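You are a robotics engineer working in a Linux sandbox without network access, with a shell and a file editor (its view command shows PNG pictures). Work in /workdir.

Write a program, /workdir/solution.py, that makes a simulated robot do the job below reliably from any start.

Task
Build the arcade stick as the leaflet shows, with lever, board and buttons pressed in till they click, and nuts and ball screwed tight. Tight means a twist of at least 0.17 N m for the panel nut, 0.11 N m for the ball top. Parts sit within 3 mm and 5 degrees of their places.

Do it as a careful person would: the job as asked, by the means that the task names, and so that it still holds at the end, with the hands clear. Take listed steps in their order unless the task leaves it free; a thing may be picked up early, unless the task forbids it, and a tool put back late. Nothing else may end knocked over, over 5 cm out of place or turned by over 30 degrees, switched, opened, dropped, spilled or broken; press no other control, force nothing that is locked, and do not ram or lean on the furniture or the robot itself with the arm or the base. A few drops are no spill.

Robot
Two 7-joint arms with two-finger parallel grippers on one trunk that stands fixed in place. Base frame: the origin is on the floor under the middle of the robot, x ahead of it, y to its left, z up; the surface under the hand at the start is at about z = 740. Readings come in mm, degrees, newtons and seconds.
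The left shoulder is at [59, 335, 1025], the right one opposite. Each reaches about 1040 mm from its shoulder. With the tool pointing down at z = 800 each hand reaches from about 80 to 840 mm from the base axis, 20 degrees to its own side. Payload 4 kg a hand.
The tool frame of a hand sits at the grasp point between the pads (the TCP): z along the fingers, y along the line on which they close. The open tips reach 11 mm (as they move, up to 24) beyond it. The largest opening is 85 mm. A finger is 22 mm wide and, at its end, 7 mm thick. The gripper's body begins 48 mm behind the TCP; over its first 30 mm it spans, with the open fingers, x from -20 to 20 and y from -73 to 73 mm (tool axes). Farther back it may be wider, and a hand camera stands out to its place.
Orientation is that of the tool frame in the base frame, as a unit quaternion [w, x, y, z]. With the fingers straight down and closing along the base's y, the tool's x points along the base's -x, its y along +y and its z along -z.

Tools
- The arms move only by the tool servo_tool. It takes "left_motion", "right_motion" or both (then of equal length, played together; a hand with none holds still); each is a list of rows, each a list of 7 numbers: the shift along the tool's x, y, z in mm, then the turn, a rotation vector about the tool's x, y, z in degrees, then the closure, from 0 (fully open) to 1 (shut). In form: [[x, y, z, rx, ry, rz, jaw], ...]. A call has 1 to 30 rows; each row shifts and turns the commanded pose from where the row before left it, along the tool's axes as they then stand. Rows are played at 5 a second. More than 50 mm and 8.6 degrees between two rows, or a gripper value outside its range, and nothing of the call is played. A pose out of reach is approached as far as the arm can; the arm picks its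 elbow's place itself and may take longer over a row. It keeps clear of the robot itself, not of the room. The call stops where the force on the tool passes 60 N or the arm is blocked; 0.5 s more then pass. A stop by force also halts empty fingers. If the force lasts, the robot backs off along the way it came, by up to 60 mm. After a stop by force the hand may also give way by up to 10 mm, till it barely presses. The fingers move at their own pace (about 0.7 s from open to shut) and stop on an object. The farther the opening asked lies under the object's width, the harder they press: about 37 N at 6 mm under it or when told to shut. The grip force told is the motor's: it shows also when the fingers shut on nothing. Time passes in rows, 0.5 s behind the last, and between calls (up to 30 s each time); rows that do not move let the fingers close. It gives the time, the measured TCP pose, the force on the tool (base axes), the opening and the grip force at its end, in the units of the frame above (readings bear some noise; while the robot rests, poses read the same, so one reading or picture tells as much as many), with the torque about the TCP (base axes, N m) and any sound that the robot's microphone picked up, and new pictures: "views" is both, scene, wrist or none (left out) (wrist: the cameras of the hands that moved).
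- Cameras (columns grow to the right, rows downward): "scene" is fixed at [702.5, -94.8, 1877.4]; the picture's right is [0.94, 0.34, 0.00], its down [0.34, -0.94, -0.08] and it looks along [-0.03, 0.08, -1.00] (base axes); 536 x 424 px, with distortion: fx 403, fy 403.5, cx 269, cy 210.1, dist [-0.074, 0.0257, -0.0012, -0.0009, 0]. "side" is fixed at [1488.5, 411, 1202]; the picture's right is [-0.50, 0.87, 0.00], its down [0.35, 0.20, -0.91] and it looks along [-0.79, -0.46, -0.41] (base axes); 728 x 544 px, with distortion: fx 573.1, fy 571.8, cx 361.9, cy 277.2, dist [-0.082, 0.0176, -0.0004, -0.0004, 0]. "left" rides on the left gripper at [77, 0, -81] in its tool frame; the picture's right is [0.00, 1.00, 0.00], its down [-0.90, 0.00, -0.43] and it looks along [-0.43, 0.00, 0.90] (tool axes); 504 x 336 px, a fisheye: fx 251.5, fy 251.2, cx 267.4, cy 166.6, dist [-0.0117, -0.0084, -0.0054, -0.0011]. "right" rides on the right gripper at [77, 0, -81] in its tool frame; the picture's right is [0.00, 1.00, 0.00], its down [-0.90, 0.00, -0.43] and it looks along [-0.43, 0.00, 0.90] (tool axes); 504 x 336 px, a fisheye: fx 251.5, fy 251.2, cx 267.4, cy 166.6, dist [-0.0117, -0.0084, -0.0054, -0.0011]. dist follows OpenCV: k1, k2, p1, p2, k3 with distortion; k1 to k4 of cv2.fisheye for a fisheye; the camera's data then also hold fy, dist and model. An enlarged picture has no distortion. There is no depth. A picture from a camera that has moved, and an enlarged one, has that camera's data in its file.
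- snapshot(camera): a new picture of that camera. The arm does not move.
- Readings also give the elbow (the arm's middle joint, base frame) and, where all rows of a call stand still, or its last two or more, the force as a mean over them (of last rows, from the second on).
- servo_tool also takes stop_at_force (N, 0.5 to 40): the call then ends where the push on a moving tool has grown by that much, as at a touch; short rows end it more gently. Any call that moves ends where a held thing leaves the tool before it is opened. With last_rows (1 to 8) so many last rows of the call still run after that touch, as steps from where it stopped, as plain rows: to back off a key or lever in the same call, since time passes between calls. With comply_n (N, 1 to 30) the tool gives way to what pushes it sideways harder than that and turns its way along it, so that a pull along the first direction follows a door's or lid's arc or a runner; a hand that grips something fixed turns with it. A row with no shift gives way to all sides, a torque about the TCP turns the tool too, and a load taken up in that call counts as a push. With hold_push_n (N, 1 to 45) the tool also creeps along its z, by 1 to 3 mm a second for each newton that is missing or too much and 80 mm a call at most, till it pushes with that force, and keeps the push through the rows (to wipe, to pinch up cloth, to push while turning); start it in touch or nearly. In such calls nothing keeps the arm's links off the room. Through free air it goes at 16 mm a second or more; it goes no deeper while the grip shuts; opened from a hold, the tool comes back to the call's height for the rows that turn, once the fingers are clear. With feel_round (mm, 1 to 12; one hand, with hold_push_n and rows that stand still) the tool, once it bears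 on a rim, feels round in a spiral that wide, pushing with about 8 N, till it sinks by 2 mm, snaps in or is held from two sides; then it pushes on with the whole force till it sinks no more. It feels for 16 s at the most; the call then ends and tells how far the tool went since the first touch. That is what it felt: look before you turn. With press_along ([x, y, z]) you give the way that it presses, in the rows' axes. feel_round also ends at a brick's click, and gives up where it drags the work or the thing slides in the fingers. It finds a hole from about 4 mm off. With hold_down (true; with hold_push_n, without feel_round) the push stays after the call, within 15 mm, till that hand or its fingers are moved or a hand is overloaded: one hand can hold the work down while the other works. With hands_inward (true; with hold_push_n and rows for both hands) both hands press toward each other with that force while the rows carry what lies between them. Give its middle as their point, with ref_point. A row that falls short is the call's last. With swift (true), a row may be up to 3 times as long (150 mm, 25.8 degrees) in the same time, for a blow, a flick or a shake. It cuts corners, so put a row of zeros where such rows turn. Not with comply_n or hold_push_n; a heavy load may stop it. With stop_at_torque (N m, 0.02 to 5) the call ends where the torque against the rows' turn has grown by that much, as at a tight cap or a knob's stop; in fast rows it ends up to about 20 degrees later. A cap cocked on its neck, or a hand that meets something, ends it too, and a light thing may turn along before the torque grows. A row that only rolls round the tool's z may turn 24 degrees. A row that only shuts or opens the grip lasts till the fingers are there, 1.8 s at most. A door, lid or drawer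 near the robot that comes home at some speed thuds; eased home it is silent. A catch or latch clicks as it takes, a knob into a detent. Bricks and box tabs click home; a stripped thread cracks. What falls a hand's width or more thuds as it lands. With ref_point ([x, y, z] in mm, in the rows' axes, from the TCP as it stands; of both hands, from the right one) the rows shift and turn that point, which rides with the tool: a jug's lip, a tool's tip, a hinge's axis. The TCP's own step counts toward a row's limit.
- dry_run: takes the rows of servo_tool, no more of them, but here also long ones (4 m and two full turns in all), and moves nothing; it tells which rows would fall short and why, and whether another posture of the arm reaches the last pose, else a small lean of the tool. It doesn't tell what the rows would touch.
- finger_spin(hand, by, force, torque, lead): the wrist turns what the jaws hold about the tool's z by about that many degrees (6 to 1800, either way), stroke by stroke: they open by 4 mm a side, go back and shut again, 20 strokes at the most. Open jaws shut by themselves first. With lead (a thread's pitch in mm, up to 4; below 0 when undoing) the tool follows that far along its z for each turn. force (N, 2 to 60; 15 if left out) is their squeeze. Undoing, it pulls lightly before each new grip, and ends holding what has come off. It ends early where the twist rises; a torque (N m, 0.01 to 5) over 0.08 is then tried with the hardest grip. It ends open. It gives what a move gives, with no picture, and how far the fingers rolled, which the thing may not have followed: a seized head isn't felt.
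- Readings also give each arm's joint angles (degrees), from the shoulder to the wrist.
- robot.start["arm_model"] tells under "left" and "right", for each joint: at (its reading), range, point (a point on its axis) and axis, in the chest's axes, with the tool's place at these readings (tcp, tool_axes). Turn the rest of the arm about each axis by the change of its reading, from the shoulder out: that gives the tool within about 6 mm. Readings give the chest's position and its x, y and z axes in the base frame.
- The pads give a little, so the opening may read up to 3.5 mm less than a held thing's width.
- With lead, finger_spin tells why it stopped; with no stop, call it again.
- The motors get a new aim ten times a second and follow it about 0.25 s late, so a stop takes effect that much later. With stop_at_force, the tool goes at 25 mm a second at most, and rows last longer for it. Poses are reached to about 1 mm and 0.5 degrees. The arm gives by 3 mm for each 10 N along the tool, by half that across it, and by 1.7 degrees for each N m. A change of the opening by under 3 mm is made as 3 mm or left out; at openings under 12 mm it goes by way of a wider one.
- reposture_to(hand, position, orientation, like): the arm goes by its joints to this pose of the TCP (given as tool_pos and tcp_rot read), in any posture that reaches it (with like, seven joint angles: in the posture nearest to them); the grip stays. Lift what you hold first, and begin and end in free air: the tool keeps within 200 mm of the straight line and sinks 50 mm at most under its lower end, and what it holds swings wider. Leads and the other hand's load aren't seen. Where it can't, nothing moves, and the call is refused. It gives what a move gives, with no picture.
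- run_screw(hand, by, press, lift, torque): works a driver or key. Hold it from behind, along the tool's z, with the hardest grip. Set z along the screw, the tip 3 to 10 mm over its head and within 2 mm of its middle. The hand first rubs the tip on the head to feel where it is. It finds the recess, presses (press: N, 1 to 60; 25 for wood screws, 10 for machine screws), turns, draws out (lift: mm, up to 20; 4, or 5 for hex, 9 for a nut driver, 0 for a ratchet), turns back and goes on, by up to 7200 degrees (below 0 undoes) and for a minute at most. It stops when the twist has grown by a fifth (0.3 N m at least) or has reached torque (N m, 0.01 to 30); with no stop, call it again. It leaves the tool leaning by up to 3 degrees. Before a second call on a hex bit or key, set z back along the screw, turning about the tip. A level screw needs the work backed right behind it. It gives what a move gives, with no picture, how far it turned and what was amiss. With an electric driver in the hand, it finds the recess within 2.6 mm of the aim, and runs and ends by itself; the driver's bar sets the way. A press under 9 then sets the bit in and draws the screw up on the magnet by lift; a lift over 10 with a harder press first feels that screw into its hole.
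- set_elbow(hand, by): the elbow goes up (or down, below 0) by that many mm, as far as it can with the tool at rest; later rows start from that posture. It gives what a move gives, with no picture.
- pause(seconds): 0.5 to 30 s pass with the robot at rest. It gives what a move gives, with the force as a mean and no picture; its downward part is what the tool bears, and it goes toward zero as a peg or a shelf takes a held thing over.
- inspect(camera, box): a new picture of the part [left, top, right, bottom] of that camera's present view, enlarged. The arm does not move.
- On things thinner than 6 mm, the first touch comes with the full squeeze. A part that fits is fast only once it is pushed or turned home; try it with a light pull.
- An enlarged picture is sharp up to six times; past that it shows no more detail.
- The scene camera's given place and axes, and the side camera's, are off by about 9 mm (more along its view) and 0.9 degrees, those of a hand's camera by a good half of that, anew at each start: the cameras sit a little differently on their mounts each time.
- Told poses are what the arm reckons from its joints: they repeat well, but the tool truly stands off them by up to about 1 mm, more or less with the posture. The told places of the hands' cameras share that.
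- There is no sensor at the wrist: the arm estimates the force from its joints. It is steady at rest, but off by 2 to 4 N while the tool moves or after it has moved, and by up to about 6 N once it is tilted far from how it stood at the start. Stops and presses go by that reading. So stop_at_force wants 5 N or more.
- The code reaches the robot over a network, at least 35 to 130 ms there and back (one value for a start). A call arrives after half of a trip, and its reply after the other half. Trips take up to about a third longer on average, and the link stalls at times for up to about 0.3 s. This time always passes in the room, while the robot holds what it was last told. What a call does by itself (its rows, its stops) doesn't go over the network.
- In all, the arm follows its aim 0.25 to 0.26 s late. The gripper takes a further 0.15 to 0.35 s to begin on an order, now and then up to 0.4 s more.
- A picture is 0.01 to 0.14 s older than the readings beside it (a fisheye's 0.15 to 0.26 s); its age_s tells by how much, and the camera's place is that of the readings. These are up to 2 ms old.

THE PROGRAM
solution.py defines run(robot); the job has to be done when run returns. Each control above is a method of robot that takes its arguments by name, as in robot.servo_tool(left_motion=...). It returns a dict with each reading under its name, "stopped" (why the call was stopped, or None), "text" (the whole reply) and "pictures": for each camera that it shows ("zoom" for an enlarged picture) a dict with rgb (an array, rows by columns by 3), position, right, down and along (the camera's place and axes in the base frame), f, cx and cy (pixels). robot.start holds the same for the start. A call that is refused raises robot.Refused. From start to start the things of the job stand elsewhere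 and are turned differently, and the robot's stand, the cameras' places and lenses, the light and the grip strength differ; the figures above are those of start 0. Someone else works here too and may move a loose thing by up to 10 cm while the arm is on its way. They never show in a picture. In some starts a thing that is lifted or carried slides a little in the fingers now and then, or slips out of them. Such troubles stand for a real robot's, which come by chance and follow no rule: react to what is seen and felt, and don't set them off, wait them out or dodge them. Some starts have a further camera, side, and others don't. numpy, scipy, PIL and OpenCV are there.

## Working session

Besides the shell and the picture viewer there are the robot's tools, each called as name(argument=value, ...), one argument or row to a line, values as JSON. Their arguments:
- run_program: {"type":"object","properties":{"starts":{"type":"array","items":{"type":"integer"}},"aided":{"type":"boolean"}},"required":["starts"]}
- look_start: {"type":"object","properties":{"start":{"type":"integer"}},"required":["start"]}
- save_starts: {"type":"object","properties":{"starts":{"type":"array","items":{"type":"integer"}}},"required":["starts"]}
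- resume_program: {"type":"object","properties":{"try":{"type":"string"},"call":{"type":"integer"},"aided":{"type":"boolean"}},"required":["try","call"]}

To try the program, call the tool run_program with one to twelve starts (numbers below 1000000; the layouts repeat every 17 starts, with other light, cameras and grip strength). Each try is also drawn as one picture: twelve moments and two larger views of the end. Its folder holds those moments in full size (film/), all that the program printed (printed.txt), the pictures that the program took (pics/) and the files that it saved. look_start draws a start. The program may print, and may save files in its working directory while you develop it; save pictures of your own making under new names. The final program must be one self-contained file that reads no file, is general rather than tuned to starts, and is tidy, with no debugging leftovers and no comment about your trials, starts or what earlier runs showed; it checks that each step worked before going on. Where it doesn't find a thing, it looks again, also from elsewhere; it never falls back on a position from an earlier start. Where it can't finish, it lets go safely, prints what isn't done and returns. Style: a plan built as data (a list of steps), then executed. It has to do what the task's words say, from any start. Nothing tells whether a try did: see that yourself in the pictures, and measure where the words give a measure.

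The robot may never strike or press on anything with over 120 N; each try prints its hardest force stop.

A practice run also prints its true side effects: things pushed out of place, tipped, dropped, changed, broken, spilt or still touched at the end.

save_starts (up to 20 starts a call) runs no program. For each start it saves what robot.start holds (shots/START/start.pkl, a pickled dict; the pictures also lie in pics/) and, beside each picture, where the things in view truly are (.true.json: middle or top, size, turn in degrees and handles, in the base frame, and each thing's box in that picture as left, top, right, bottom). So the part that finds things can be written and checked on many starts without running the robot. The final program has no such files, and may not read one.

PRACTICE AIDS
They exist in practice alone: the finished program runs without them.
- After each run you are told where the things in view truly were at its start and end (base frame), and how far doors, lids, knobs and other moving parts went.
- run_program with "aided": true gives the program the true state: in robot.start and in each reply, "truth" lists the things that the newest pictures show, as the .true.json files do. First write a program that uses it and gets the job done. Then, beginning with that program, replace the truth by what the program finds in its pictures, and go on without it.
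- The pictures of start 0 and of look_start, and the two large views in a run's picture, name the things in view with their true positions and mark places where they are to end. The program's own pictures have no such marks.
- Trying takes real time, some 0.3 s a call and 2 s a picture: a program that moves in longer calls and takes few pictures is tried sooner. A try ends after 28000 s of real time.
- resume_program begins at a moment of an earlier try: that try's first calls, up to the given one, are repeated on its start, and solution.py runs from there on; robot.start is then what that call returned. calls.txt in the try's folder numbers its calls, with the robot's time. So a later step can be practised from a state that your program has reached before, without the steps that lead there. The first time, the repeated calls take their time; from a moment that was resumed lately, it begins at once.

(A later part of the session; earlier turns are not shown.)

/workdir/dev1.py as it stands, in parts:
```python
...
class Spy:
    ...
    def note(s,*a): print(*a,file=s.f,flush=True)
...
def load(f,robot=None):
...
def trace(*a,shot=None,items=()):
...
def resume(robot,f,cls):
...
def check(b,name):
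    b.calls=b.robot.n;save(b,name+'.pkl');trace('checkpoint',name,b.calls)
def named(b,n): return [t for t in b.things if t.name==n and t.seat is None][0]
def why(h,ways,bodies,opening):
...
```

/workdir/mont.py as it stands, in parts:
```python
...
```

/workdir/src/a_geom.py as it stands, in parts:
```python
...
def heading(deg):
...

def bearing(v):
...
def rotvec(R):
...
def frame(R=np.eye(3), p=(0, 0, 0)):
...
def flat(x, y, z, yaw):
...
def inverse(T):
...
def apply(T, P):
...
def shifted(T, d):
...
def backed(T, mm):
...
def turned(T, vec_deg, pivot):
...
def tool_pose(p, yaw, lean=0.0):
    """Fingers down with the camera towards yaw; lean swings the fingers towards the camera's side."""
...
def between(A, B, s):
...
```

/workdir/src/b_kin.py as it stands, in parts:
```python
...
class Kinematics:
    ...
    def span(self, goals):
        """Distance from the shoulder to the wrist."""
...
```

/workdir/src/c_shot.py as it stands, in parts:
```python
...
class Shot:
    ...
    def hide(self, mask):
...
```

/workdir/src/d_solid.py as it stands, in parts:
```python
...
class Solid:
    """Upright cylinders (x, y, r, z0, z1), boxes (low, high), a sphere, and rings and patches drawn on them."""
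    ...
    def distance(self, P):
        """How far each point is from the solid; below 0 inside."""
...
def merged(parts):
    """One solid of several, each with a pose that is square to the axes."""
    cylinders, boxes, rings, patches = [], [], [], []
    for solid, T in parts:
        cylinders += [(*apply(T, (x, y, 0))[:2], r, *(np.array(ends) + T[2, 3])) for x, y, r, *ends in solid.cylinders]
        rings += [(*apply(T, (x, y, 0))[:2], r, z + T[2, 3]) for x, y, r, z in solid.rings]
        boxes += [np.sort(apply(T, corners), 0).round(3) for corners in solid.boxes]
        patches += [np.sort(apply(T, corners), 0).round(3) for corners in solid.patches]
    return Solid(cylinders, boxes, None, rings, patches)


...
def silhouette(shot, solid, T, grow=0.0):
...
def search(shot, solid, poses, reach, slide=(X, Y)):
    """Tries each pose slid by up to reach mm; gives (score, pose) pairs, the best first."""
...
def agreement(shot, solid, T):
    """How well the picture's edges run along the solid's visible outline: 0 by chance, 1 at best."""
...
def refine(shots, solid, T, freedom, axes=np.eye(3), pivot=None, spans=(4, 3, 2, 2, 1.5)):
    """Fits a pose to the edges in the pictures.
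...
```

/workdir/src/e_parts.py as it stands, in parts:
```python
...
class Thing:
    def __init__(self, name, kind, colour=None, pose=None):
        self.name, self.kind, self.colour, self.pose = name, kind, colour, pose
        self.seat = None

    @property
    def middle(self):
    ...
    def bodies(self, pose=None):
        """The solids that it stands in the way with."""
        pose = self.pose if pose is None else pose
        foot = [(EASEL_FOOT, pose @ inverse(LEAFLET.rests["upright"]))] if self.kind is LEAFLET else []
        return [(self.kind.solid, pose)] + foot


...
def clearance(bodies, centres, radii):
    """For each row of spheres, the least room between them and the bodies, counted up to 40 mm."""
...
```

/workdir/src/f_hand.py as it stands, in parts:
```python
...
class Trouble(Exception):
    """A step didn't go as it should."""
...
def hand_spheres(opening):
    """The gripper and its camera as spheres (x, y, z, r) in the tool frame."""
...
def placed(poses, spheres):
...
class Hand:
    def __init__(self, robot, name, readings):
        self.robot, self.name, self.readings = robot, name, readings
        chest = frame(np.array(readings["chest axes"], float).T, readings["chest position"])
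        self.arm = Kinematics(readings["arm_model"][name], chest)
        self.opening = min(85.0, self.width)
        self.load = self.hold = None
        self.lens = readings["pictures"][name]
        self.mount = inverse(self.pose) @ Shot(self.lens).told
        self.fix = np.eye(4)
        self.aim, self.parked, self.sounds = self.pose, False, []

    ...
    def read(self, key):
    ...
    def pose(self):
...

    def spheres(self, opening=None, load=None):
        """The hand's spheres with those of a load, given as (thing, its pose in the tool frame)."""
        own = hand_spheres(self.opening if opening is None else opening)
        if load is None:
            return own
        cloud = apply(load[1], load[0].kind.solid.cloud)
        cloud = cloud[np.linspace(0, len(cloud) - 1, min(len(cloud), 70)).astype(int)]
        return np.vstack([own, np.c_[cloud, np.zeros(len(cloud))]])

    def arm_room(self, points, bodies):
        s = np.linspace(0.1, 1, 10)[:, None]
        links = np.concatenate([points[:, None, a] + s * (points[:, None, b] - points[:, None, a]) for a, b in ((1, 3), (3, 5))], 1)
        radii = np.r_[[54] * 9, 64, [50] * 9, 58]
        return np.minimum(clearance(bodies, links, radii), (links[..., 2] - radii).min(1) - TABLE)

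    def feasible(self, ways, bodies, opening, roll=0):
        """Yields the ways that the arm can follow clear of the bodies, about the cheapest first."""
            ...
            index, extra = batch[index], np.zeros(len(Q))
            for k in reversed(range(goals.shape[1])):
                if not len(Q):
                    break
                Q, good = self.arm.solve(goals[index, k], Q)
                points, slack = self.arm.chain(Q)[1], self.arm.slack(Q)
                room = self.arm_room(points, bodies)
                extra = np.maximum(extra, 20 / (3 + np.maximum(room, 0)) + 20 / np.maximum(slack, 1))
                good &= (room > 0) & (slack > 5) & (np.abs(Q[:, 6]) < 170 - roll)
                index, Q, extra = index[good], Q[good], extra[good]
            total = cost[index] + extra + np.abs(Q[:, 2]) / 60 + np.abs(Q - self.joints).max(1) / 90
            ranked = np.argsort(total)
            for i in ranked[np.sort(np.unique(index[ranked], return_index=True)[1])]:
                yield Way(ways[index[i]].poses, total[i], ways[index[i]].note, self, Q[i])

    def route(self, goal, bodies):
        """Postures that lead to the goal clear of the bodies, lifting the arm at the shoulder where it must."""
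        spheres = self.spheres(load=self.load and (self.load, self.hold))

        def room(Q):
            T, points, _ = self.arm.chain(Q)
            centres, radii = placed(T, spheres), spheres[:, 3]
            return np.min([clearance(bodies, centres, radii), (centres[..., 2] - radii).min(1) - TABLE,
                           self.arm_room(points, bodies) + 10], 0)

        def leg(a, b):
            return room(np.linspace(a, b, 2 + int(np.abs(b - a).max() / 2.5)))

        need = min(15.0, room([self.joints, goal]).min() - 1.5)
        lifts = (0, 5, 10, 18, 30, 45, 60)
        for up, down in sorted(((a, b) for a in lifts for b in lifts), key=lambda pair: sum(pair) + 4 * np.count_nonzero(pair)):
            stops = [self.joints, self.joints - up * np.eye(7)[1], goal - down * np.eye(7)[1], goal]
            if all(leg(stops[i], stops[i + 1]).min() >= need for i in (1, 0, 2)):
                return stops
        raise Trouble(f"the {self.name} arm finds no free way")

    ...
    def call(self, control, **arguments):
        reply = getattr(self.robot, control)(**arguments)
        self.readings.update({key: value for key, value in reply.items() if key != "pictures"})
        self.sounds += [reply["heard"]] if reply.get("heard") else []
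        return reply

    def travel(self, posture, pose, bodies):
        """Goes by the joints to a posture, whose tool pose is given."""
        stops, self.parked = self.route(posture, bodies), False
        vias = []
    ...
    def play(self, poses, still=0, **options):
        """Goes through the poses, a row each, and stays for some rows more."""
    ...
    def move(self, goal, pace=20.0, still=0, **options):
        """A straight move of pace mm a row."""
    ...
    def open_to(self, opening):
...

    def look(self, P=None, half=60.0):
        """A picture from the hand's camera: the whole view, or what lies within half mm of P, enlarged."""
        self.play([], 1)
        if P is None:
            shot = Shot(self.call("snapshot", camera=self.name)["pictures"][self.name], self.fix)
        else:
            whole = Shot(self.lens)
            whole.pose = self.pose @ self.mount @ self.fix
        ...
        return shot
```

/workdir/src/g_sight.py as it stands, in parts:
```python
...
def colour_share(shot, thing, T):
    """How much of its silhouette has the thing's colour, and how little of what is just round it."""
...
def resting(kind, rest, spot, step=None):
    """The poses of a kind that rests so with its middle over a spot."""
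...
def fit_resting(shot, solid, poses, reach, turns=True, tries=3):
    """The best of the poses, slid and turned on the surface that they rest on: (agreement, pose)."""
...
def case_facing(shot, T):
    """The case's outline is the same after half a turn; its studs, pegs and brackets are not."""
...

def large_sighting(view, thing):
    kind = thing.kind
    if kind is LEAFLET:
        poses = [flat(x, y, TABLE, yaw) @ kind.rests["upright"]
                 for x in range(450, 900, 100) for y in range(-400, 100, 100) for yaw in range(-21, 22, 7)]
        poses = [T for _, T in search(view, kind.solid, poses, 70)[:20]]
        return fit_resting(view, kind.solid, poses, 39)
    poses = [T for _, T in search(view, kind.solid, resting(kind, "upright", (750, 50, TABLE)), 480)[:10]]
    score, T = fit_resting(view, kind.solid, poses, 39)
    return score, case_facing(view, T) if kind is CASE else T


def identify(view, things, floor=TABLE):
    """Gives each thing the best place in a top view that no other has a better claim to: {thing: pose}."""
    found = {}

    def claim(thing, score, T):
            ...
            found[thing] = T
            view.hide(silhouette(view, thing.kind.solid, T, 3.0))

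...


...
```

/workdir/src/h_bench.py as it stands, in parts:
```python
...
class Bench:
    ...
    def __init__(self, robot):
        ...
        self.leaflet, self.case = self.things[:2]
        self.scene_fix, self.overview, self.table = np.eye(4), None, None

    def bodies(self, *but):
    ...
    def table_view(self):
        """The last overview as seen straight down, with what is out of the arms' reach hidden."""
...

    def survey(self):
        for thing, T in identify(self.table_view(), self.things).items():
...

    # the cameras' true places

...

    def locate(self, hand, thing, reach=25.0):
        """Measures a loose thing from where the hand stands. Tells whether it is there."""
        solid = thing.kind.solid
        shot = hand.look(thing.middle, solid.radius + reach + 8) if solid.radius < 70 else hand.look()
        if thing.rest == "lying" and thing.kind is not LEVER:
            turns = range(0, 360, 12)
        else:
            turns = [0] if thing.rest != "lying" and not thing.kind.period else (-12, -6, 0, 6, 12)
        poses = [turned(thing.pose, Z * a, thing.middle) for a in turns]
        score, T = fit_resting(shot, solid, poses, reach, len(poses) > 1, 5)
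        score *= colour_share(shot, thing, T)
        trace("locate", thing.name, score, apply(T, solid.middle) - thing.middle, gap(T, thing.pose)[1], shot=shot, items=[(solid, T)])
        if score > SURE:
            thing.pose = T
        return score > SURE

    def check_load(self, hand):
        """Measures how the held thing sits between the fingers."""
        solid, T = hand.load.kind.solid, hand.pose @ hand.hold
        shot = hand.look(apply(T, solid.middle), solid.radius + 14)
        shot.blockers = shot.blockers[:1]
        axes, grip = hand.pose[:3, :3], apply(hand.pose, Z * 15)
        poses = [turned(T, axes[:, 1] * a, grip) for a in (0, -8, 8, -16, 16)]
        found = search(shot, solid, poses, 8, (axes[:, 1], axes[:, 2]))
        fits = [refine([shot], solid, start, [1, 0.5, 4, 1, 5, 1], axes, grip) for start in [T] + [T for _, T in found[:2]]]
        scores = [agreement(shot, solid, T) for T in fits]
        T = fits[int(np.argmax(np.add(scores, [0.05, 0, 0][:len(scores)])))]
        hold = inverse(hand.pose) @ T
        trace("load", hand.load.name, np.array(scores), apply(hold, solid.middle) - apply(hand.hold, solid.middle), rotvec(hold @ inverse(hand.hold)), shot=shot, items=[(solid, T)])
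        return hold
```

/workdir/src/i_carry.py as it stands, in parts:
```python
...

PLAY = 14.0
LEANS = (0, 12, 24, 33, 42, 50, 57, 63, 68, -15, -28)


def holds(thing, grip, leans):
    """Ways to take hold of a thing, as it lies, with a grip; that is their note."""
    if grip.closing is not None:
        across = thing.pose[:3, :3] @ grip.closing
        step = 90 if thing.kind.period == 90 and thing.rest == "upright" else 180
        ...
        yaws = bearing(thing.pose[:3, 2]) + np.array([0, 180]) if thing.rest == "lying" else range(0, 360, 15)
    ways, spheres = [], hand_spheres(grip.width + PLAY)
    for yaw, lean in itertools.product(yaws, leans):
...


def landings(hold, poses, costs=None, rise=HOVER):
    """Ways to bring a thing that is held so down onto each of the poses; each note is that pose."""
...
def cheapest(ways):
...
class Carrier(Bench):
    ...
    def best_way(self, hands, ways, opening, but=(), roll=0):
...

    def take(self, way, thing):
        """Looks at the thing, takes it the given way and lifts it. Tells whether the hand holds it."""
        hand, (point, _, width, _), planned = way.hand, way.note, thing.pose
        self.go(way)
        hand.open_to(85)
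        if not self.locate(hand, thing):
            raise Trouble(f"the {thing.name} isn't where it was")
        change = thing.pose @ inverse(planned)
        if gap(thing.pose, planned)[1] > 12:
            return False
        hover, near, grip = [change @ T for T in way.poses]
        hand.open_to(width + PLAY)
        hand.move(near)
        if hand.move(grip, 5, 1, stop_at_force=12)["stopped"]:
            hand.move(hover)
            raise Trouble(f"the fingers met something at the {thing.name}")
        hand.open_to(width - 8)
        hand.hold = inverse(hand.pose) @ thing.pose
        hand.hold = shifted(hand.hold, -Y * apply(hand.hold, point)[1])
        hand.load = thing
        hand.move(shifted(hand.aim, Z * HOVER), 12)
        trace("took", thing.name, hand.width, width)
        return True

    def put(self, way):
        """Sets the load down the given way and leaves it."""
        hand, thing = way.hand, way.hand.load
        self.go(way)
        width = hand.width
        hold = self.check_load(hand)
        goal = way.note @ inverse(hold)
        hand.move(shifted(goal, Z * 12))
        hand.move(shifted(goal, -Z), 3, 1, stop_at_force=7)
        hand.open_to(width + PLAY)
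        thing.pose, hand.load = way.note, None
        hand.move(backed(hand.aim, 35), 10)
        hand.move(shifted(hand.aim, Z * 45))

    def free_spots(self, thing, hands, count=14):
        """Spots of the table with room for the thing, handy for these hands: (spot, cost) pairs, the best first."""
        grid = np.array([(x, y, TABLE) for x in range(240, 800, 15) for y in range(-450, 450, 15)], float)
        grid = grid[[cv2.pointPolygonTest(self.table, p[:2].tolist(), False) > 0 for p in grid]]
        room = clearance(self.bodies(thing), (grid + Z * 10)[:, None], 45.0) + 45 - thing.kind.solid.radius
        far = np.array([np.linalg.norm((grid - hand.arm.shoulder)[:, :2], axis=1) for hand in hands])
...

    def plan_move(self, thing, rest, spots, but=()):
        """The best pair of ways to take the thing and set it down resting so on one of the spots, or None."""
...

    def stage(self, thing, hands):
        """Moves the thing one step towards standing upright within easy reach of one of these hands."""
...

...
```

```bash
cd /workdir && cat > tmp/ed.py <<'EOF'
def sub(f,a,b,n=1):
    f='/workdir/src/'+[x for x in __import__('os').listdir('/workdir/src') if x.startswith(f+'_')][0]
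    s=open(f).read();assert a in s,(f,a);open(f,'w').write(s.replace(a,b,n))
def cut(f,a,b,new):
    f='/workdir/src/'+[x for x in __import__('os').listdir('/workdir/src') if x.startswith(f+'_')][0]
    s=open(f).read();i=s.index(a);j=s.index(b,i) if b else len(s);open(f,'w').write(s[:i]+new+s[j:])
EOF
python - <<'EOF'
exec(open('tmp/ed.py').read())
sub('e','''        self.seat = None
''','''        self.solid, self.fitted = kind.solid, False
''')
sub('e','return [(self.kind.solid, pose)] + foot','return [(self.solid, pose)] + foot')
sub('d','''        boxes += [np.sort(apply(T, corners), 0).round(3) for corners in solid.boxes]
''','''        cylinders += [(*T[:2, 3], solid.sphere, T[2, 3] - solid.sphere, T[2, 3] + solid.sphere)] if solid.sphere else []
        boxes += [np.sort(apply(T, corners), 0).round(3) for corners in solid.boxes]
''')
cut('f','    def spheres(self','    def arm_room','''    def spheres(self):
        """The hand's spheres with points all over its load."""
        own = hand_spheres(self.opening)
        if self.load is None:
            return own
        cloud = self.load.solid.cloud
        axes = [np.linspace(a, b, 2 + int((b - a) / 25)) for a, b in zip(cloud.min(0), cloud.max(0))]
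        points = np.vstack([cloud[::1 + len(cloud) // 50], list(itertools.product(*axes))])
        points = points[self.load.solid.distance(points) < 1]
        return np.vstack([own, np.c_[apply(self.hold, points), np.zeros(len(points))]])

''')
sub('f','self.spheres(load=self.load and (self.load, self.hold))','self.spheres()')
sub('f','< 170 - roll)','< max(45, 170 - roll))')
sub('f','self.load = self.hold = None','self.load = self.hold = self.grip = None')
sub('f','''        self.sounds += [reply["heard"]] if reply.get("heard") else []
''','''        self.sounds += [reply["heard"]] if reply.get("heard") else []
        if self.load and self.width < self.opening + 2:
            thing, self.load, self.aim = self.load, None, self.pose
            thing.pose = None
            raise Trouble(f"the {thing.name} is not between the fingers")
''')
sub('f','''    def look(self''','''    def release(self, opening):
        """Leaves the load where it is."""
        self.load.pose, self.load = self.pose @ self.hold, None
        self.open_to(opening)

    def look(self''')
cut('g','def large_sighting','def identify','''def large_sighting(view, thing):
    kind = thing.kind
    if kind is LEAFLET:
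        poses = [flat(x, y, TABLE, yaw) @ kind.rests["upright"]
                 for x in range(450, 900, 100) for y in range(-400, 100, 100) for yaw in range(-28, 22, 7)]
        poses = [T for _, T in search(view, kind.solid, poses, 70)[:20]]
        return fit_resting(view, kind.solid, poses, 39)
    if thing.solid is not kind.solid:
        poses = [turned(thing.pose, Z * a, thing.middle) for a in range(-40, 41, 4)]
        return fit_resting(view, thing.solid, [T for _, T in search(view, thing.solid, poses, 150)[:5]], 39)
    poses = [T for _, T in search(view, kind.solid, resting(kind, "upright", (750, 50, TABLE)), 480)[:10]]
    score, T = fit_resting(view, kind.solid, poses, 39)
    return score, case_facing(view, T) if kind is CASE else T


''')
sub('g','view.hide(silhouette(view, thing.kind.solid, T, 3.0))','view.hide(silhouette(view, thing.solid, T, 3.0))')
cut('h','    def survey','    # the cameras\' true','''    def loose(self):
        return [thing for thing in self.things if not thing.fitted and thing not in [hand.load for hand in self.hands]]

    def survey(self):
        found = identify(self.table_view(), self.loose())
        for thing in self.loose():
            thing.pose = found.get(thing, thing.pose if thing in (self.leaflet, self.case) else None)

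''')
cut('h','    def locate',None,'''    def locate(self, hand, thing, reach=25.0):
        """Measures a thing that rests on the table from where the hand stands."""
        solid = thing.solid
        shot = hand.look(thing.middle, solid.radius + reach + 8) if solid.radius < 70 else hand.look()
        if thing.rest == "lying" and thing.kind is not LEVER:
            turns = range(0, 360, 12)
        else:
            turns = np.arange(-2, 3) * min(6, 300 / solid.radius) if thing.kind.period else [0]
        poses = [turned(thing.pose, Z * a, thing.middle) for a in turns]
        score, T = fit_resting(shot, solid, poses, reach, len(poses) > 1, 5)
        score *= colour_share(shot, thing, T) if solid.radius < 70 else 1
        trace("locate", thing.name, score, T[:3, 3] - thing.pose[:3, 3], gap(T, thing.pose)[1], shot=shot, items=[(solid, T)])
        if score < SURE:
            raise Trouble(f"the {thing.name} is not where it was")
        thing.pose = T

    def locate_seat(self, hand, point):
        """Measures the case, most exactly round this point of it."""
        case = self.case
        self.locate(hand, case, 12)
        P = apply(case.pose, point)
        shot = hand.look(P, 50)
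        T = refine([shot], case.solid, case.pose, [1.5, 1.5, 0, 0, 0, 0.05], pivot=P)
        trace("seat", agreement(shot, case.solid, T), apply(T, point) - P, T[:2, 3], bearing(T[:3, 0]), shot=shot, items=[(case.solid, T)])
        case.pose = T

    def check_load(self, hand):
        """Measures how the held thing sits between the fingers. Tells whether it was seen well."""
        solid, T = hand.load.solid, hand.pose @ hand.hold
        large = solid.radius > 70
        shot = hand.look() if large else hand.look(apply(T, solid.middle), solid.radius + 14)
        shot.blockers = shot.blockers[:1]
        axes, grip = hand.pose[:3, :3], apply(T, hand.grip.point)
        poses = [turned(T, axes[:, 1] * a, grip) for a in np.array([0, -1, 1, -2, 2]) * (3 if large else 8)]
        found = search(shot, solid, poses, 8, (X, Y) if large else (axes[:, 1], axes[:, 2]))
        freedom = [3, 2, 3, 3, 4, 3] if large else [1, 0.5, 4, 1, 5, 1]
        fits = [refine([shot], solid, start, freedom, axes, grip) for start in [T] + [T for _, T in found[:2]]]
        scores = [agreement(shot, solid, T) for T in fits]
        best = int(np.argmax(np.add(scores, [0.05, 0, 0][:len(scores)])))
        hold = inverse(hand.pose) @ fits[best]
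        trace("load", hand.load.name, np.array(scores), apply(hold, hand.grip.point) - apply(hand.hold, hand.grip.point), rotvec(hold @ inverse(hand.hold)), shot=shot, items=[(solid, fits[best])])
        if scores[best] > SURE:
            hand.hold = hold
        return scores[best] > SURE
''')
sub('h','''self.scene_fix, self.overview, self.table = np.eye(4), None, None''','''self.scene_fix, self.overview, self.table = np.eye(4), None, None
        self.leaflet_home = None''')
sub('i','PLAY = 14.0\n','')
sub('i','''    if grip.closing is not None:
        across''','''    if thing.kind is PANEL:
        return hole_holds(thing, grip)
    if grip.closing is not None:
        across''')
sub('i','grip.width + PLAY','grip.opening',9)
sub('i','def holds(','''def hole_holds(panel, grip):
    """Ways to dip a corner of each fingertip into two holes of the panel and pinch the web between them."""
    ways, depth = [], grip.bite
    for side, lean in itertools.product((90, -90), (32, 37, 42)):
        yaw, slope = bearing(panel.pose[:3, :3] @ grip.closing) + side, math.tan(math.radians(lean))
        ahead = min(depth / slope, 22 * math.hypot(1, slope) - depth * slope)
        corner = apply(panel.pose, grip.point) - heading(yaw) * (ahead - depth * slope) / 2 - depth * Z
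        T = tool_pose(corner, yaw, lean) @ frame(p=(11, 0, -tip(26)))
        ways.append(Way([shifted(T, Z * up) for up in (100, 25, 0)], abs(grip.point[0]) / 12, grip))
    return ways


def holds(''')
cut('i','    def take(','    def free_spots','''    def take(self, way, thing):
        """Looks at the thing, takes it the given way and lifts it. Doesn't where it lies other than was planned."""
        hand, grip, planned = way.hand, way.note, thing.pose
        self.go(way)
        hand.open_to(85)
        self.locate(hand, thing)
        change = thing.pose @ inverse(planned)
        hover, near, goal = [change @ T for T in way.poses]
        if gap(goal, way.poses[-1])[0] > 10 or gap(thing.pose, planned)[1] > 10:
            return False
        hand.open_to(grip.opening)
        hand.move(near)
        if hand.move(goal, 5, 1, stop_at_force=12)["stopped"]:
            hand.move(hover)
            raise Trouble(f"the fingers met something at the {thing.name}")
        hand.open_to(grip.width - 8)
        trace("took", thing.name, hand.width, grip.width)
        if not -6 < hand.width - grip.width < 2.5:
            hand.open_to(grip.opening)
            hand.move(hover)
            raise Trouble(f"the fingers missed the {thing.name}")
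        hold = inverse(hand.pose) @ thing.pose
        hand.load, hand.grip, hand.hold = thing, grip, shifted(hold, -Y * apply(hold, grip.point)[1])
        hand.move(shifted(hand.aim, Z * max(HOVER, hover[2, 3] - goal[2, 3])), 12)
        return True

    def put(self, way):
        """Sets the load down the given way and leaves it."""
        hand, thing = way.hand, way.hand.load
        self.go(way)
        self.check_load(hand)
        goal = way.note @ inverse(hand.hold)
        hand.move(shifted(goal, Z * 15))
        hand.move(shifted(goal, -Z), 3, 1, stop_at_force=7)
        hand.release(hand.grip.opening)
        thing.pose = way.note
        hand.move(backed(hand.aim, 35), 10)
        hand.move(shifted(hand.aim, Z * 45))

''')
sub('i','def free_spots(self, thing, hands, count=14):','def free_spots(self, thing, hands, reserved=(), count=14):')
sub('i','''        room = clearance(self.bodies(thing), ''','''        home = [] if self.leaflet_home is None else self.leaflet.bodies(self.leaflet_home)
        room = clearance([*self.bodies(thing), *home, *reserved], ''')
cut('i','    def stage(',None,'''    def plan_stage(self, thing, hands, reserved=(), but=()):
        """Ways to move the thing a step towards standing upright within easy reach of one of these hands, or None."""
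        spots = self.free_spots(thing, hands, reserved)
        rests = ["lying"] if thing.rest == "inverted" else dict.fromkeys(["upright", thing.rest])
        return next(filter(None, (self.plan_move(thing, rest, spots, but) for rest in rests)), None)

    def stage(self, thing, hands, reserved=()):
        """Moves the thing so; where no arm gets at it, moves something out of the way instead."""
        near = [other for other in self.loose() if other is not thing and other.pose is not None
                and other.solid.radius < 70 and np.linalg.norm(other.middle - thing.middle) < 170]
        near.sort(key=lambda other: np.linalg.norm(other.middle - thing.middle))
        plan = self.plan_stage(thing, hands, reserved)
        if plan:
            return self.shift(thing, *plan)
        if self.plan_stage(thing, hands, reserved, near):
            needed = list(near)
            for other in reversed(near):
                if self.plan_stage(thing, hands, reserved, [t for t in needed if t is not other]):
                    needed.remove(other)
            for other in needed:
                plan = self.plan_stage(other, self.hands, [*reserved, (Solid(sphere=150), frame(p=thing.middle))])
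                if plan:
                    return self.shift(other, *plan)
        self.shift_easel(thing, lambda: self.plan_stage(thing, hands, reserved, near))

    def shift(self, thing, way, down):
        trace("stage", thing.name, way.hand.name, way.note[2], way.poses[-1][:3, 2], down.poses[-1][:3, 2], down.note[:3, 3])
        if self.take(way, thing):
            self.put(self.best_way([way.hand], landings(way.hand.hold, [down.note]), way.note.opening) or down)

    # things that are slid, not lifted

    def plan_slide(self, thing, goal, pinches, but=()):
        """The best way to pinch a thing at one of these tool poses in its own frame and slide it to the goal."""
        path = [between(thing.pose, goal, s) for s in np.linspace(0, 1, 5)]
        ways = []
        for P, cost in pinches:
            held = [T @ P for T in path]
            ways.append(Way([backed(held[0], HOVER), *held, backed(held[-1], HOVER)], cost, goal))
        return self.best_way(self.hands, ways, 40, [thing, *but])

    def slide(self, way, thing):
        hand, pinch = way.hand, inverse(thing.pose) @ way.poses[1]
        self.go(way)
        if thing is self.case:
            hand.open_to(85)
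            self.locate(hand, thing)
        hand.open_to(40)
        hand.move(backed(thing.pose @ pinch, 45))
        if hand.move(thing.pose @ pinch, 5, 1, stop_at_force=10)["stopped"]:
            hand.move(backed(hand.aim, HOVER))
            raise Trouble(f"the fingers met something at the {thing.name}")
        hand.open_to(0)
        trace("pinched", thing.name, hand.width, hand.force)
        if 1 < hand.width < 7:
            shift, turn = gap(thing.pose, way.note)
            path = [between(thing.pose, way.note, s) for s in np.linspace(0, 1, 2 + int(shift / 5 + turn / 2))]
            hand.play([shifted(T @ pinch, Z) for T in path], 1, stop_at_force=30)
            T = hand.pose @ inverse(pinch)
            thing.pose = flat(*T[:2, 3], TABLE, bearing(T[:3, 0])) @ thing.kind.rests["upright"]
        hand.open_to(40)
        hand.move(backed(hand.aim, HOVER), 10)
        if gap(thing.pose, way.note)[0] > 10:
            raise Trouble(f"the {thing.name} did not slide")
        if thing is self.case:
            hand.open_to(85)
            self.locate(hand, thing, 35)

    def shift_easel(self, thing, helps):
        """Slides the leaflet's easel a little away, by as much as helps to get at the thing."""
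        now = self.leaflet.pose
        home = now if self.leaflet_home is None else self.leaflet_home
        for turn in (0, -15):
            self.leaflet.pose = goal = turned(shifted(home, -Y * 50), Z * turn, home[:3, 3] - Y * 130)
            worth = (gap(goal, now)[0] > 12 or gap(goal, now)[1] > 5) and helps()
            self.leaflet.pose = now
            way = worth and self.plan_slide(self.leaflet, goal, EASEL_PINCHES)
            if way:
                self.leaflet_home = home
                return self.slide(way, self.leaflet)
        raise Trouble(f"no arm can get at the {thing.name}")


def edge_pinch(point, across, down, lean, depth):
    """The tool pose that pinches an edge at a point, the tips depth past it, leaning in the wall's plane."""
    R = np.column_stack([np.cross(across, down), across, down]) @ rot(Y * lean)
    return backed(frame(R, point), tip(4) - depth)


EASEL_PINCHES = [(edge_pinch((x, -1.5, 305), side * Y, -Z, lean, 24), abs(x) / 12 + abs(lean) / 20)
                 for x in (-70, -40, -10) for side in (1, -1) for lean in (-35, -18, 0, 18, 35)]
CASE_PINCHES = [(edge_pinch((x, y, RIM), side * across, -Z, lean, 21), math.hypot(x, y) / 30 + abs(lean) / 10)
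                for x, y, across in [(x, y, Y) for x in (-50, 0, 50) for y in (-83.5, 83.5)] + [(-128.5, 0, X), (128.5, 0, X)]
                for side in (1, -1) for lean in (-20, 0, 20)]
''')
EOF
cat > src/j_build.py <<'EOF'


# ---------------------------------------------------------------- building

# entry: the height over its seat at which a part meets its place. home: the height down to which the fingers take it.
Fit = collections.namedtuple("Fit", "part seat entry home")


class Builder(Carrier):
    """Carries out the steps of the plan."""

    # setting the case out

    def case_places(self, fits):
        """Yields places for the case from which all fits are within reach, the best first: (pose, what is in the way)."""
        case, now = self.case, self.case.pose
        others = [t for t in self.loose() if t is not case and t.pose is not None]
        moves = np.array(list(itertools.product(range(-260, 1, 20), range(-100, 301, 20), range(-105, 106, 15))), float)
        goals = np.array([shifted(turned(now, Z * turn, now[:3, 3]), (dx, dy, 0)) for dx, dy, turn in moves])
        cost = np.hypot(*moves[:, :2].T) / 50 + np.abs(moves[:, 2]) / 15 + 4 * moves.any(1)
        shoulders = np.array([hand.arm.shoulder[:2] for hand in self.hands])[:, None]
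        for fit in fits:
            far = np.linalg.norm((goals @ fit.seat)[:, :2, 3] - shoulders, axis=2)
            part = next((t for t in others if t.name == fit.part and t.kind is not PANEL), None)
            if part:
                relay = np.linalg.norm(part.middle[:2] - shoulders, axis=2) > 700
                cost += (np.where(far < 690, np.maximum(far - 630, 0) / 30 + np.maximum(380 - far, 0) / 20, np.inf) + 2 * relay).min(0)
        panel = next((t for t in others if t.kind is PANEL), None)
        takes = [way for hand in self.hands for grip in PANEL.grips for way in itertools.islice(
            hand.feasible(holds(panel, grip, [0]), self.bodies(*others), grip.opening), 2)] if panel else []
        if takes:
            lifted = [flat(0, 0, RIM + 95, 0) @ inverse(panel.pose) @ way.poses[-1] for way in takes]
            spans = np.array([way.hand.arm.span(goals @ T) for way, T in zip(takes, lifted)])
            cost += np.where((spans > 330) & (spans < 700), np.maximum(spans - 640, 0) / 15, np.inf).min(0)
        corners = np.array([(x, y, 0) for x in (-130, 130) for y in (-85, 85)])
        options = []
        for i in np.argsort(cost)[:min(900, np.isfinite(cost).sum())]:
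            if min(cv2.pointPolygonTest(self.table, p[:2].tolist(), True) for p in apply(goals[i], corners)) > -35:
                path = [between(now, goals[i], s) for s in np.linspace(0, 1, 8)[1:]]
                swept = self.swept(path, others) if moves[i].any() else []
                if all(t.solid.radius < 70 for t in swept):
                    options.append((cost[i] + sum(2 if t.rest == "lying" else 5 for t in swept), i, swept))
        for _, i, swept in sorted(options, key=lambda option: option[0]):
            yield goals[i], swept

    def swept(self, path, things):
        """The things that the case comes too near on a path."""
        backs, out = np.array([inverse(T) for T in [self.case.pose] + path]), []
        for thing in things:
            P = np.vstack([apply(T, solid.cloud[::3]) for solid, T in thing.bodies()])
            room = np.linalg.norm(np.maximum(np.abs(placed(backs, P)[..., :2]) - (130, 85), 0), axis=2).min(1)
            if room[1:].min() < min(15, room[0] - 1) or room[-1] < (35 if thing.solid.radius < 70 else 15):
                out.append(thing)
        return out

    def choose_place(self, fits):
        """The best place for the case that the arms can slide it to and work at: (way or None, what is in the way)."""
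        now = self.case.pose
        for goal, swept in itertools.islice(self.case_places(fits), 60):
            stays = gap(goal, now) < (1, 1) and gap(goal, now)[1] < 1
            way = None if stays else self.plan_slide(self.case, goal, CASE_PINCHES, swept)
            self.case.pose = goal
            workable = (stays or way) and all(self.fitters(fit, swept) for fit in fits)
            self.case.pose = now
            if workable:
                return way, swept
        raise Trouble("there is no place for the case within the arms' reach")

    def set_out(self, fits):
        """Slides the case to where the hands reach all of it from above."""
        for _ in range(3):
            way, swept = self.choose_place(fits)
            trace("case", way and (way.hand.name, way.note[:2, 3] - self.case.pose[:2, 3], gap(way.note, self.case.pose)[1]), [t.name for t in swept])
            if way is None:
                return
            path = [between(self.case.pose, way.note, s) for s in np.linspace(0, 1, 8)[1:]]
            reserved = [(Solid(boxes=[box(155, 110, 0, RIM)]), T) for T in path]
            for _ in range(3 * len(swept)):
                blocking = self.swept(path, [t for t in swept if t.pose is not None])
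                if blocking:
                    self.stage(blocking[0], self.hands, reserved)
            way = self.plan_slide(self.case, way.note, CASE_PINCHES)
            if way and not self.swept(path, swept):
                self.slide(way, self.case)
                if all(self.fitters(fit) for fit in fits):
                    return
        raise Trouble("the case is not within the arms' reach")

    # fitting a part

    def part(self, fit):
        """The loose part for a fit: the one in hand, or else the handiest."""
        things = [t for t in self.things if t.name == fit.part and not t.fitted and t.pose is not None]
        if not things:
            raise Trouble(f"the {fit.part} is nowhere to be seen")
        return min(things, key=lambda t: (t in self.loose(), t.rest != "upright", np.linalg.norm(t.middle - self.case.middle)))

    def seating(self, hand, fit, kind, grip, hold, but=()):
        """The best way for a hand to bring a part that is held so down into its place, or None."""
        seats = [self.case.pose @ fit.seat @ flat(0, 0, fit.home, yaw) for yaw in range(0, 360, kind.period or 30)]
        ways = landings(hold, seats, rise=max(60, fit.entry + 45 - fit.home))
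        return self.best_way([hand], ways, grip.opening, but, 180 * (kind in (NUT, BALL)))

    def fitters(self, fit, but=()):
        """The hands that could fit the part."""
        thing = next(t for t in self.things if t.name == fit.part)
        if thing.kind is PANEL:
            return [way.hand for way in [self.plan_take(thing, fit, self.hands, but)] if way]
        grip = thing.kind.grips[0]
        hold = inverse(backed(tool_pose(grip.point, 0), tip(grip.width) - grip.bite))
        return [hand for hand in self.hands if self.seating(hand, fit, thing.kind, grip, hold, but)]

    def plan_take(self, thing, fit, hands, but=()):
        """The best way to take the thing so that it can be fitted straight away, or None."""
        options = []
        for hand, grip in itertools.product(hands, thing.kind.grips[:None if thing.kind is PANEL else 1]):
            ways = hand.feasible(holds(thing, grip, [0]), self.bodies(thing, *but), grip.opening)
            for way in itertools.islice(ways if thing.rest == "upright" else [], 3):
                down = self.seating(hand, fit, thing.kind, grip, inverse(way.poses[-1]) @ thing.pose, [thing, *but])
                if down:
                    options.append(Way(way.poses, way.cost + down.cost + 2 * hand.parked, grip, hand, way.posture))
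                    break
        return cheapest(options)

    def fetch(self, fit):
        """Gets the part into a hand that can fit it. Gives that hand."""
        for _ in range(10):
            thing = self.part(fit)
            for hand in self.hands:
                if hand.load is thing:
                    return hand
            hands = self.fitters(fit)
            if not hands:
                raise Trouble(f"no arm reaches the place of the {fit.part}")
            way = self.plan_take(thing, fit, hands)
            if way:
                self.take(way, thing)
            else:
                self.stage(thing, hands)
        raise Trouble(f"no arm gets a good hold of the {fit.part}")

    def height(self, hand, fit):
        """How far the load is above its seat, at the fingers."""
        point = hand.grip.point
        return apply(hand.pose @ hand.hold, point)[2] - apply(self.case.pose @ fit.seat, point)[2]

    def bring_over(self, fit):
        """Fetches the part and lines it up over its place. Gives the hand and its pose with the part seated."""
        hand = self.fetch(fit)
        thing = hand.load
        way = self.seating(hand, fit, thing.kind, hand.grip, hand.hold)
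        if not way:
            raise Trouble(f"the {fit.part} can't be fitted as it is held")
        seat = inverse(self.case.pose) @ shifted(way.note, -Z * fit.home)
        self.go(way)
        hand.move(shifted(hand.aim, -flat(0, 0, 0, 0)[:3, :3] @ (hand.aim[:3, 0] * (1, 1, 0)) * thing.solid.radius))
        self.locate_seat(hand, fit.seat[:3, 3] + Z * min(fit.entry, 10))
        if not self.check_load(hand):
            raise Trouble(f"the {fit.part} has shifted in the fingers")
        goal = self.case.pose @ seat @ inverse(hand.hold)
        hand.move(shifted(goal, Z * (fit.entry + 30)))
        hand.move(shifted(goal, Z * (fit.entry + 6)), 10)
        return hand, goal

    def insert(self, fit):
        """Fetches the part and feels it into its place. Gives the hand, which still holds it."""
        hand, goal = self.bring_over(fit)
        hand.sounds.clear()
        for _ in range(4):
            hand.move(shifted(hand.aim, -Z * (self.height(hand, fit) - fit.home + 1)), 3, 1, stop_at_force=7)
            trace("down", self.height(hand, fit), hand.pose[:2, 3] - goal[:2, 3])
            if self.height(hand, fit) < fit.home + 2:
                return hand
            hand.play([], 10, hold_push_n=9, feel_round=4, press_along=(hand.aim[:3, :3].T @ -Z).tolist())
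            trace("felt", self.height(hand, fit), hand.pose[:2, 3] - goal[:2, 3])
        hand.move(shifted(goal, Z * (fit.entry + 30)))
        raise Trouble(f"the {fit.part} does not go into its place")

    def leave(self, hand):
        hand.release(hand.grip.opening)
        hand.move(shifted(hand.aim, Z * HOVER), 12)

    def built_in(self, thing, fit):
        thing.fitted, thing.pose = True, None
        self.case.solid = merged([(self.case.solid, np.eye(4)), (thing.solid, fit.seat)])

    def lay(self, fit):
        hand = self.insert(fit)
        thing = hand.load
        self.leave(hand)
        self.built_in(thing, fit)

    def click(self, fit, top, opening):
        """Puts the part in and presses on its top, with the fingers so far open, till it clicks."""
        hand = self.insert(fit)
        thing, above = hand.load, self.height(hand, fit)
        hand.release(hand.grip.opening)
        seated = backed(frame(hand.aim[:3, :3], apply(thing.pose, Z * top) - Z * above), tip(opening))
        hand.move(shifted(seated, Z * (above + 8)), 10)
        hand.open_to(opening)
        hand.move(shifted(seated, -Z), 3, 0, stop_at_force=7)
        trace("touch", hand.pose[2, 3] - seated[2, 3])
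        for force in (20, 32, 45):
            if not hand.sounds:
                hand.play([], 10, hold_push_n=force)
                trace("pressed", force, hand.pose[2, 3] - seated[2, 3], hand.sounds)
        hand.play([], 10, hold_push_n=1)
        hand.move(shifted(hand.aim, Z * HOVER), 12)
        if not hand.sounds:
            raise Trouble(f"the {fit.part} did not click")
        self.built_in(thing, fit)
EOF
cat > solution.py <<'EOF'
exec(open('/workdir/dev1.py').read())
def run(robot):
    b=resume(robot,'/workdir/runs/013_start3/c2.pkl',Builder)
    b.leaflet_home=None
    for t in b.things: t.solid=t.kind.solid;t.fitted=False
    for h in b.hands: h.sounds=[];h.grip=None
    b.click(Fit('lever',flat(*LEVER_AT,FLOOR,0),8,3.5),32.5,30);check(b,'c1')
    b.click(Fit('board',flat(*BOARD_AT,14,0),6,2),13,18);check(b,'c2')
    b.lay(Fit('panel',flat(0,0,RIM,0),46,0));check(b,'c3')
EOF
sed -i 's/t.name==n and t.seat is None/t.name==n and not t.fitted/' dev1.py
cat > tmp/t2.py <<'EOF'
exec(open('dev1.py').read())
b=load('runs/013_start3/c2.pkl');b.__class__=Builder;b.leaflet_home=None
for t in b.things: t.solid=t.kind.solid;t.fitted=False
for f in Fit('lever',flat(*LEVER_AT,FLOOR,0),8,3.5),Fit('board',flat(*BOARD_AT,14,0),6,2),Fit('panel',flat(0,0,RIM,0),46,0):
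    t=time.time();H=b.fitters(f);w=b.plan_take(b.part(f),f,H);print(f.part,[h.name for h in H],w and (w.hand.name,w.note,w.poses[-1][:3,2]),time.time()-t)
EOF
python tmp/t2.py
```

```text
lever ['right'] None 0.015984296798706055
board ['left', 'right'] None 0.023302316665649414
panel ['left'] ('left', Grip(point=(np.float64(19.0), np.float64(-24.0), 4), closing=array([0., 1., 0.]), width=10, bite=10, play=21), array([ 0.63, -0.23, -0.74])) 0.12862253189086914
```

resume_program(
  try="013_start3",
  call=154,
)

```text
start 3: the program crashed; ended at 396 s after 63 calls; force stops 0; side effects: none; picture: runs/018_start3/film.png
truly, at the start (base frame, mm): arcade stick case middle [628.0, -26.0, 773.0], turned 101.0 degrees; top panel middle [964.0, 34.0, 754.0], turned 160.0 degrees; shaft sleeve middle [326.0, -187.0, 760.0], turned -37.0 degrees; dust cover middle [434.0, -155.0, 746.0], turned 144.0 degrees; lever unit middle [901.0, -247.0, 766.0], turned -49.0 degrees; encoder board middle [1009.0, -222.0, 746.0], turned 85.0 degrees; arcade button middle [480.0, -11.0, 757.0], turned -158.0 degrees; arcade button middle [477.0, 100.0, 757.0], turned -65.0 degrees; arcade button middle [428.0, 236.0, 757.0], turned -10.0 degrees; arcade button middle [402.0, 161.0, 757.0], turned 96.0 degrees; arcade button middle [339.0, 204.0, 757.0], turned 138.0 degrees; arcade button middle [466.0, -90.0, 757.0], turned -65.0 degrees; arcade button middle [318.0, -44.0, 757.0], turned 33.0 degrees; arcade button middle [375.0, 76.0, 757.0], turned -25.0 degrees; small button middle [820.0, -134.0, 753.0], turned -127.0 degrees; small button middle [313.0, -295.0, 753.0], turned 171.0 degrees
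truly, at the end (base frame, mm): arcade stick case middle [628.0, -26.0, 773.0], turned 101.0 degrees; top panel middle [964.0, 34.0, 754.0], turned 160.0 degrees; shaft sleeve middle [326.0, -187.0, 760.0], turned -37.0 degrees; dust cover middle [434.0, -155.0, 746.0], turned 144.0 degrees; lever unit middle [668.0, -102.0, 792.0], turned 101.0 degrees; encoder board middle [1011.0, -224.0, 746.0], turned 93.0 degrees; arcade button middle [480.0, -11.0, 757.0], turned -158.0 degrees; arcade button middle [477.0, 100.0, 757.0], turned -65.0 degrees; arcade button middle [428.0, 236.0, 757.0], turned -10.0 degrees; arcade button middle [402.0, 161.0, 757.0], turned 96.0 degrees; arcade button middle [339.0, 204.0, 757.0], turned 138.0 degrees; arcade button middle [466.0, -90.0, 757.0], turned -65.0 degrees; arcade button middle [318.0, -44.0, 757.0], turned 33.0 degrees; arcade button middle [375.0, 76.0, 757.0], turned -25.0 degrees; small button middle [820.0, -134.0, 753.0], turned -127.0 degrees; small button middle [313.0, -295.0, 753.0], turned 171.0 degrees
Traceback (most recent call last):
  File "solution.py", line 8, in run
    b.click(Fit('board',flat(*BOARD_AT,14,0),6,2),13,18);check(b,'c2')
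    ~~~~~~~^^^^^^^^^^^^^^^^^^^^^^^^^^^^^^^^^^^^^^^^^^^^^
  File "/workdir/src/j_build.py", line 195, in click
    hand = self.insert(fit)
  File "/workdir/src/j_build.py", line 167, in insert
    hand, goal = self.bring_over(fit)
                 ~~~~~~~~~~~~~~~^^^^^
  File "/workdir/src/j_build.py", line 149, in bring_over
    hand = self.fetch(fit)
  File "/workdir/src/j_build.py", line 139, in fetch
    self.stage(thing, hands)
    ~~~~~~~~~~^^^^^^^^^^^^^^
  File "/workdir/src/i_carry.py", line 150, in stage
    return self.shift(thing, *plan)
           ~~~~~~~~~~^^^^^^^^^^^^^^
  File "/workdir/src/i_carry.py", line 164, in shift
    if self.take(way, thing):
       ~~~~~~~~~^^^^^^^^^^^^
  File "/workdir/src/i_carry.py", line 79, in take
    raise Trouble(f"the fingers missed the {thing.name}")
<run_path>.Trouble: the fingers missed the board
```

```bash
cd /workdir && ./lg 018 . 170 | grep -v "j0.*[0-9] g.* $" | head -0; ./lg 018 . 150 | tail -52; python mont.py tmp/a.png 4 400 runs/018_start3/v*.jpg
```

```text
170 t323.7 S 1r[0,0,0,0,0,0]j0.22 -> l [524.6,179.9,782.5] F[1.9,0.5,0.9] w66.3 g0.1  
171 t325.1 S 4r[-0,-0,-35,0,0,0]j0.22 -> l [524.8,179.3,817.8] F[0.8,0.4,1] w66.3 g0.0  
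172 t326.2 S 3r[0.1,0.1,-45,0,0,0]j0.22 -> l [524.7,179.5,862.7] F[1.7,-0.4,-0.9] w66.3 g0.0  
173 t329.5 R [481.5, 472.9, 993] -> l [482.1,473,993.1] F[1.2,-1,-0.4] w66.3 g0.1 q[-20,21,-1,90,1,68,51]  
174 t332.8 R [270, 630, 1110] -> l [269.8,630,1110.5] F[1.6,0.3,-0.4] w66.3 g0.1 q[-54,7,1,87,0,86,1]  
175 t336.0 R [616.7, -366.8, 1047.6] -> r [616.7,-367.1,1047.2] F[0.6,0.4,2.6] w65.6 g0.1 q[-4,33,0,60,0,84,6]  
176 t339.2 R [533.3, 189.1, 913.7] -> r [532.7,189.4,912.9] F[0.9,-0.9,1.2] w65.6 g0.0 q[47,59,-1,34,1,82,12]  
177 t340.1 R [525, 180, 852.9] -> r [525.4,180.5,853.7] F[0.6,-0.3,1] w65.6 g0.0 q[47,64,-1,34,1,82,12]  
## locate lever 0.80 [-2.04 -1.17 0. ] 0.70 v003
181 t343.6 S 1r[0,0,0,0,0,0]j0.22 -> r [525.2,180.6,852.5] F[0.5,0.1,1.4] w66.3 g0.0  
182 t344.7 S 3r[-2,-1.2,40,0,0,-0.7]j0.22 -> r [522.6,179,812.5] F[0,1.3,2] w66.3 g0.0  
183 t346.6 S 7r[0,0,30,0,0,0]j0.22 saf=12 -> r [522.5,179,782.6] F[2.1,0.2,2.6] w66.3 g0.0  
184 t348.0 S 1r[0,0,0,0,0,0]j0.48 -> r [522.6,178.9,782.8] F[1.6,0.3,3] w52.0 g30.8  
## took lever 52.00 52
185 t349.7 S 6r[0,0,-70,0,0,0]j0.48 -> r [522.8,178.8,853.2] F[2.1,-1.1,-2.1] w52.0 g30.8  
186 t353.9 R [681.9, -94.2, 911.8] -> r [681.7,-94.8,912] F[2.4,-0.4,-0.1] w52.0 g30.7 q[21,52,0,50,-1,74,82]  
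187 t354.9 R [670.3, -98.6, 854.3] -> r [670.1,-98.8,854] F[1.8,-0.7,-1] w52.0 g31.0 q[21,57,0,51,0,73,82]  
188 t356.1 S 3r[-56.5,0,-0.1,0,0,0]j0.48 -> r [682.1,-153.4,854.5] F[2,0,0.5] w52.0 g30.5  
189 t356.8 S 1r[0,0,0,0,0,0]j0.48 -> r [682.3,-153.8,853.7] F[1.7,0.4,1.2] w52.0 g30.6  
## locate case 0.70 [-3.55 -3.11 0. ] 0.86 v004
191 t358.6 S 1r[0,0,0,0,0,0]j0.48 cpu1.0 -> r [682.3,-153.7,853.8] F[1.6,0.2,1.1] w52.0 g30.7  
## seat 0.64 [ 1.  -0.17 0. ] [626.66 -26.8 ] 101.56 v005
193 t359.5 S 1r[0,0,0,0,0,0]j0.48 -> r [682.3,-153.7,853.8] F[1.6,0.3,1.1] w52.0 g31.1  
## load lever [0.85 0.85 0.85] [-0.15 -0.3 -0.02] [ 0.24 0.08 -0.18] v006
195 t361.0 S 3r[53.5,-4.6,25.6,-0.2,-0.1,1]j0.48 -> r [666.5,-102.3,828.2] F[0,1.4,-1.1] w52.0 g30.7  
196 t362.2 S 3r[-0,-0.1,24,-0,-0,-0]j0.48 -> r [666.9,-102.1,804.7] F[0.2,-0.6,0.2] w52.0 g31.4  
197 t363.7 S 5r[-0,-0.1,11.4,0,0,0]j0.48 saf=7 -> r [667.2,-101.9,792.8] F[0.9,0.6,0.5] w52.0 g30.7  
## down 2.02 [0.39 0.33]
198 t364.9 S 1r[0,0,0,0,0,0]j0.22 -> r [667.3,-101.9,793.1] F[0.6,0.4,2] w66.3 g0.1  
199 t366.0 S 3r[0.2,0.2,-20.6,0,0,0]j0.22 -> r [667.3,-101.8,814.3] F[0.9,-1.5,1.1] w66.3 g0.1  
200 t367.4 S 1r[0,0,0,0,0,0]j0.65 -> r [667.3,-101.8,814.1] F[0.9,-1.5,1.2] w30.3 g0.0  
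201 t368.7 S 4r[-0,-0.1,11,0,0,0]j0.65 saf=7 -> r [667.4,-101.8,803.9] F[0.8,-0.8,3.7] w30.9 g0.4  
## touch -0.00
202 t371.8 S 10r[0,0,0,0,0,0]j0.65 hold_push_n=20 -> r [669.7,-101.4,803] F[1.6,-1.3,15] w35.4 g0.1  
## pressed 20 -0.90 []
203 t374.3 S 10r[0,0,0,0,0,0]j0.65 hold_push_n=32 -> r [668.2,-101.8,802.6] F[-11.2,-5.9,32.4] w28.9 g10.8  ['heard: snap']
## pressed 32 -1.30 ['snap']
204 t376.8 S 10r[0,0,0,0,0,0]j0.65 hold_push_n=1 -> r [667.2,-101.9,803.1] F[1.3,0.1,1.4] w30.3 g0.1  
205 t378.6 S 6r[-0.1,0.3,-70,0,0,0]j0.65 -> r [666.7,-102,873.3] F[2.2,0.2,0.5] w30.3 g0.0  
## checkpoint c1 205
## stage board right 41.64 [ 0.75 0.14 -0.64] [ 0.74 0.2 -0.64] [570. 195. 740.]
206 t380.0 R [676.7, -98.8, 929.9] -> r [677,-99.3,930.5] F[2.2,-0.8,1.7] w30.3 g0.0 q[20,50,-2,51,2,74,80]  
207 t382.4 R [831.1, -102.5, 859.3] -> r [831.4,-102.6,858.8] F[-0.1,-0.6,1.7] w30.3 g0.2 q[13,60,1,50,-16,44,57]  
208 t384.8 R [962.5, -229.5, 818.2] -> r [962.4,-229.8,817.3] F[-0.3,-1.5,3] w30.3 g0.0 q[6,70,5,48,-35,14,34]  
## locate board 0.91 [-2.7 -1.82 0. ] 0.17 v007
212 t388.7 S 1r[0,0,0,0,0,0]j0.35 -> r [962.5,-229.8,818.6] F[-0.2,-0.6,3.2] w56.4 g0.1  
213 t389.7 S 2r[-17.2,1.2,30.6,-0.1,0,0.1]j0.35 -> r [974.8,-228.4,785.3] F[1.2,1.6,1.6] w56.4 g0.2  
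214 t391.8 S 8r[0,0,30,-0,0,-0]j0.35 saf=12 -> r [997.8,-224,765.6] F[0.2,-0.1,3.2] w56.4 g0.0  
215 t393.1 S 1r[0,0,0,0,0,0]j0.60 -> r [997.9,-223.7,766.5] F[1.2,-0.3,4.8] w34.3 g1.9  
## took board 34.30 41.64
216 t394.3 S 1r[0,0,0,0,0,0]j0.35 -> r [997.4,-223.7,766.1] F[1.4,-0.2,1.4] w56.1 g0.1  
217 t395.8 S 4r[15.3,-0,-62.9,-0,0,-0]j0.35 -> r [959.8,-230.9,817.4] F[1.4,0.5,1.8] w56.1 g0.1  
```

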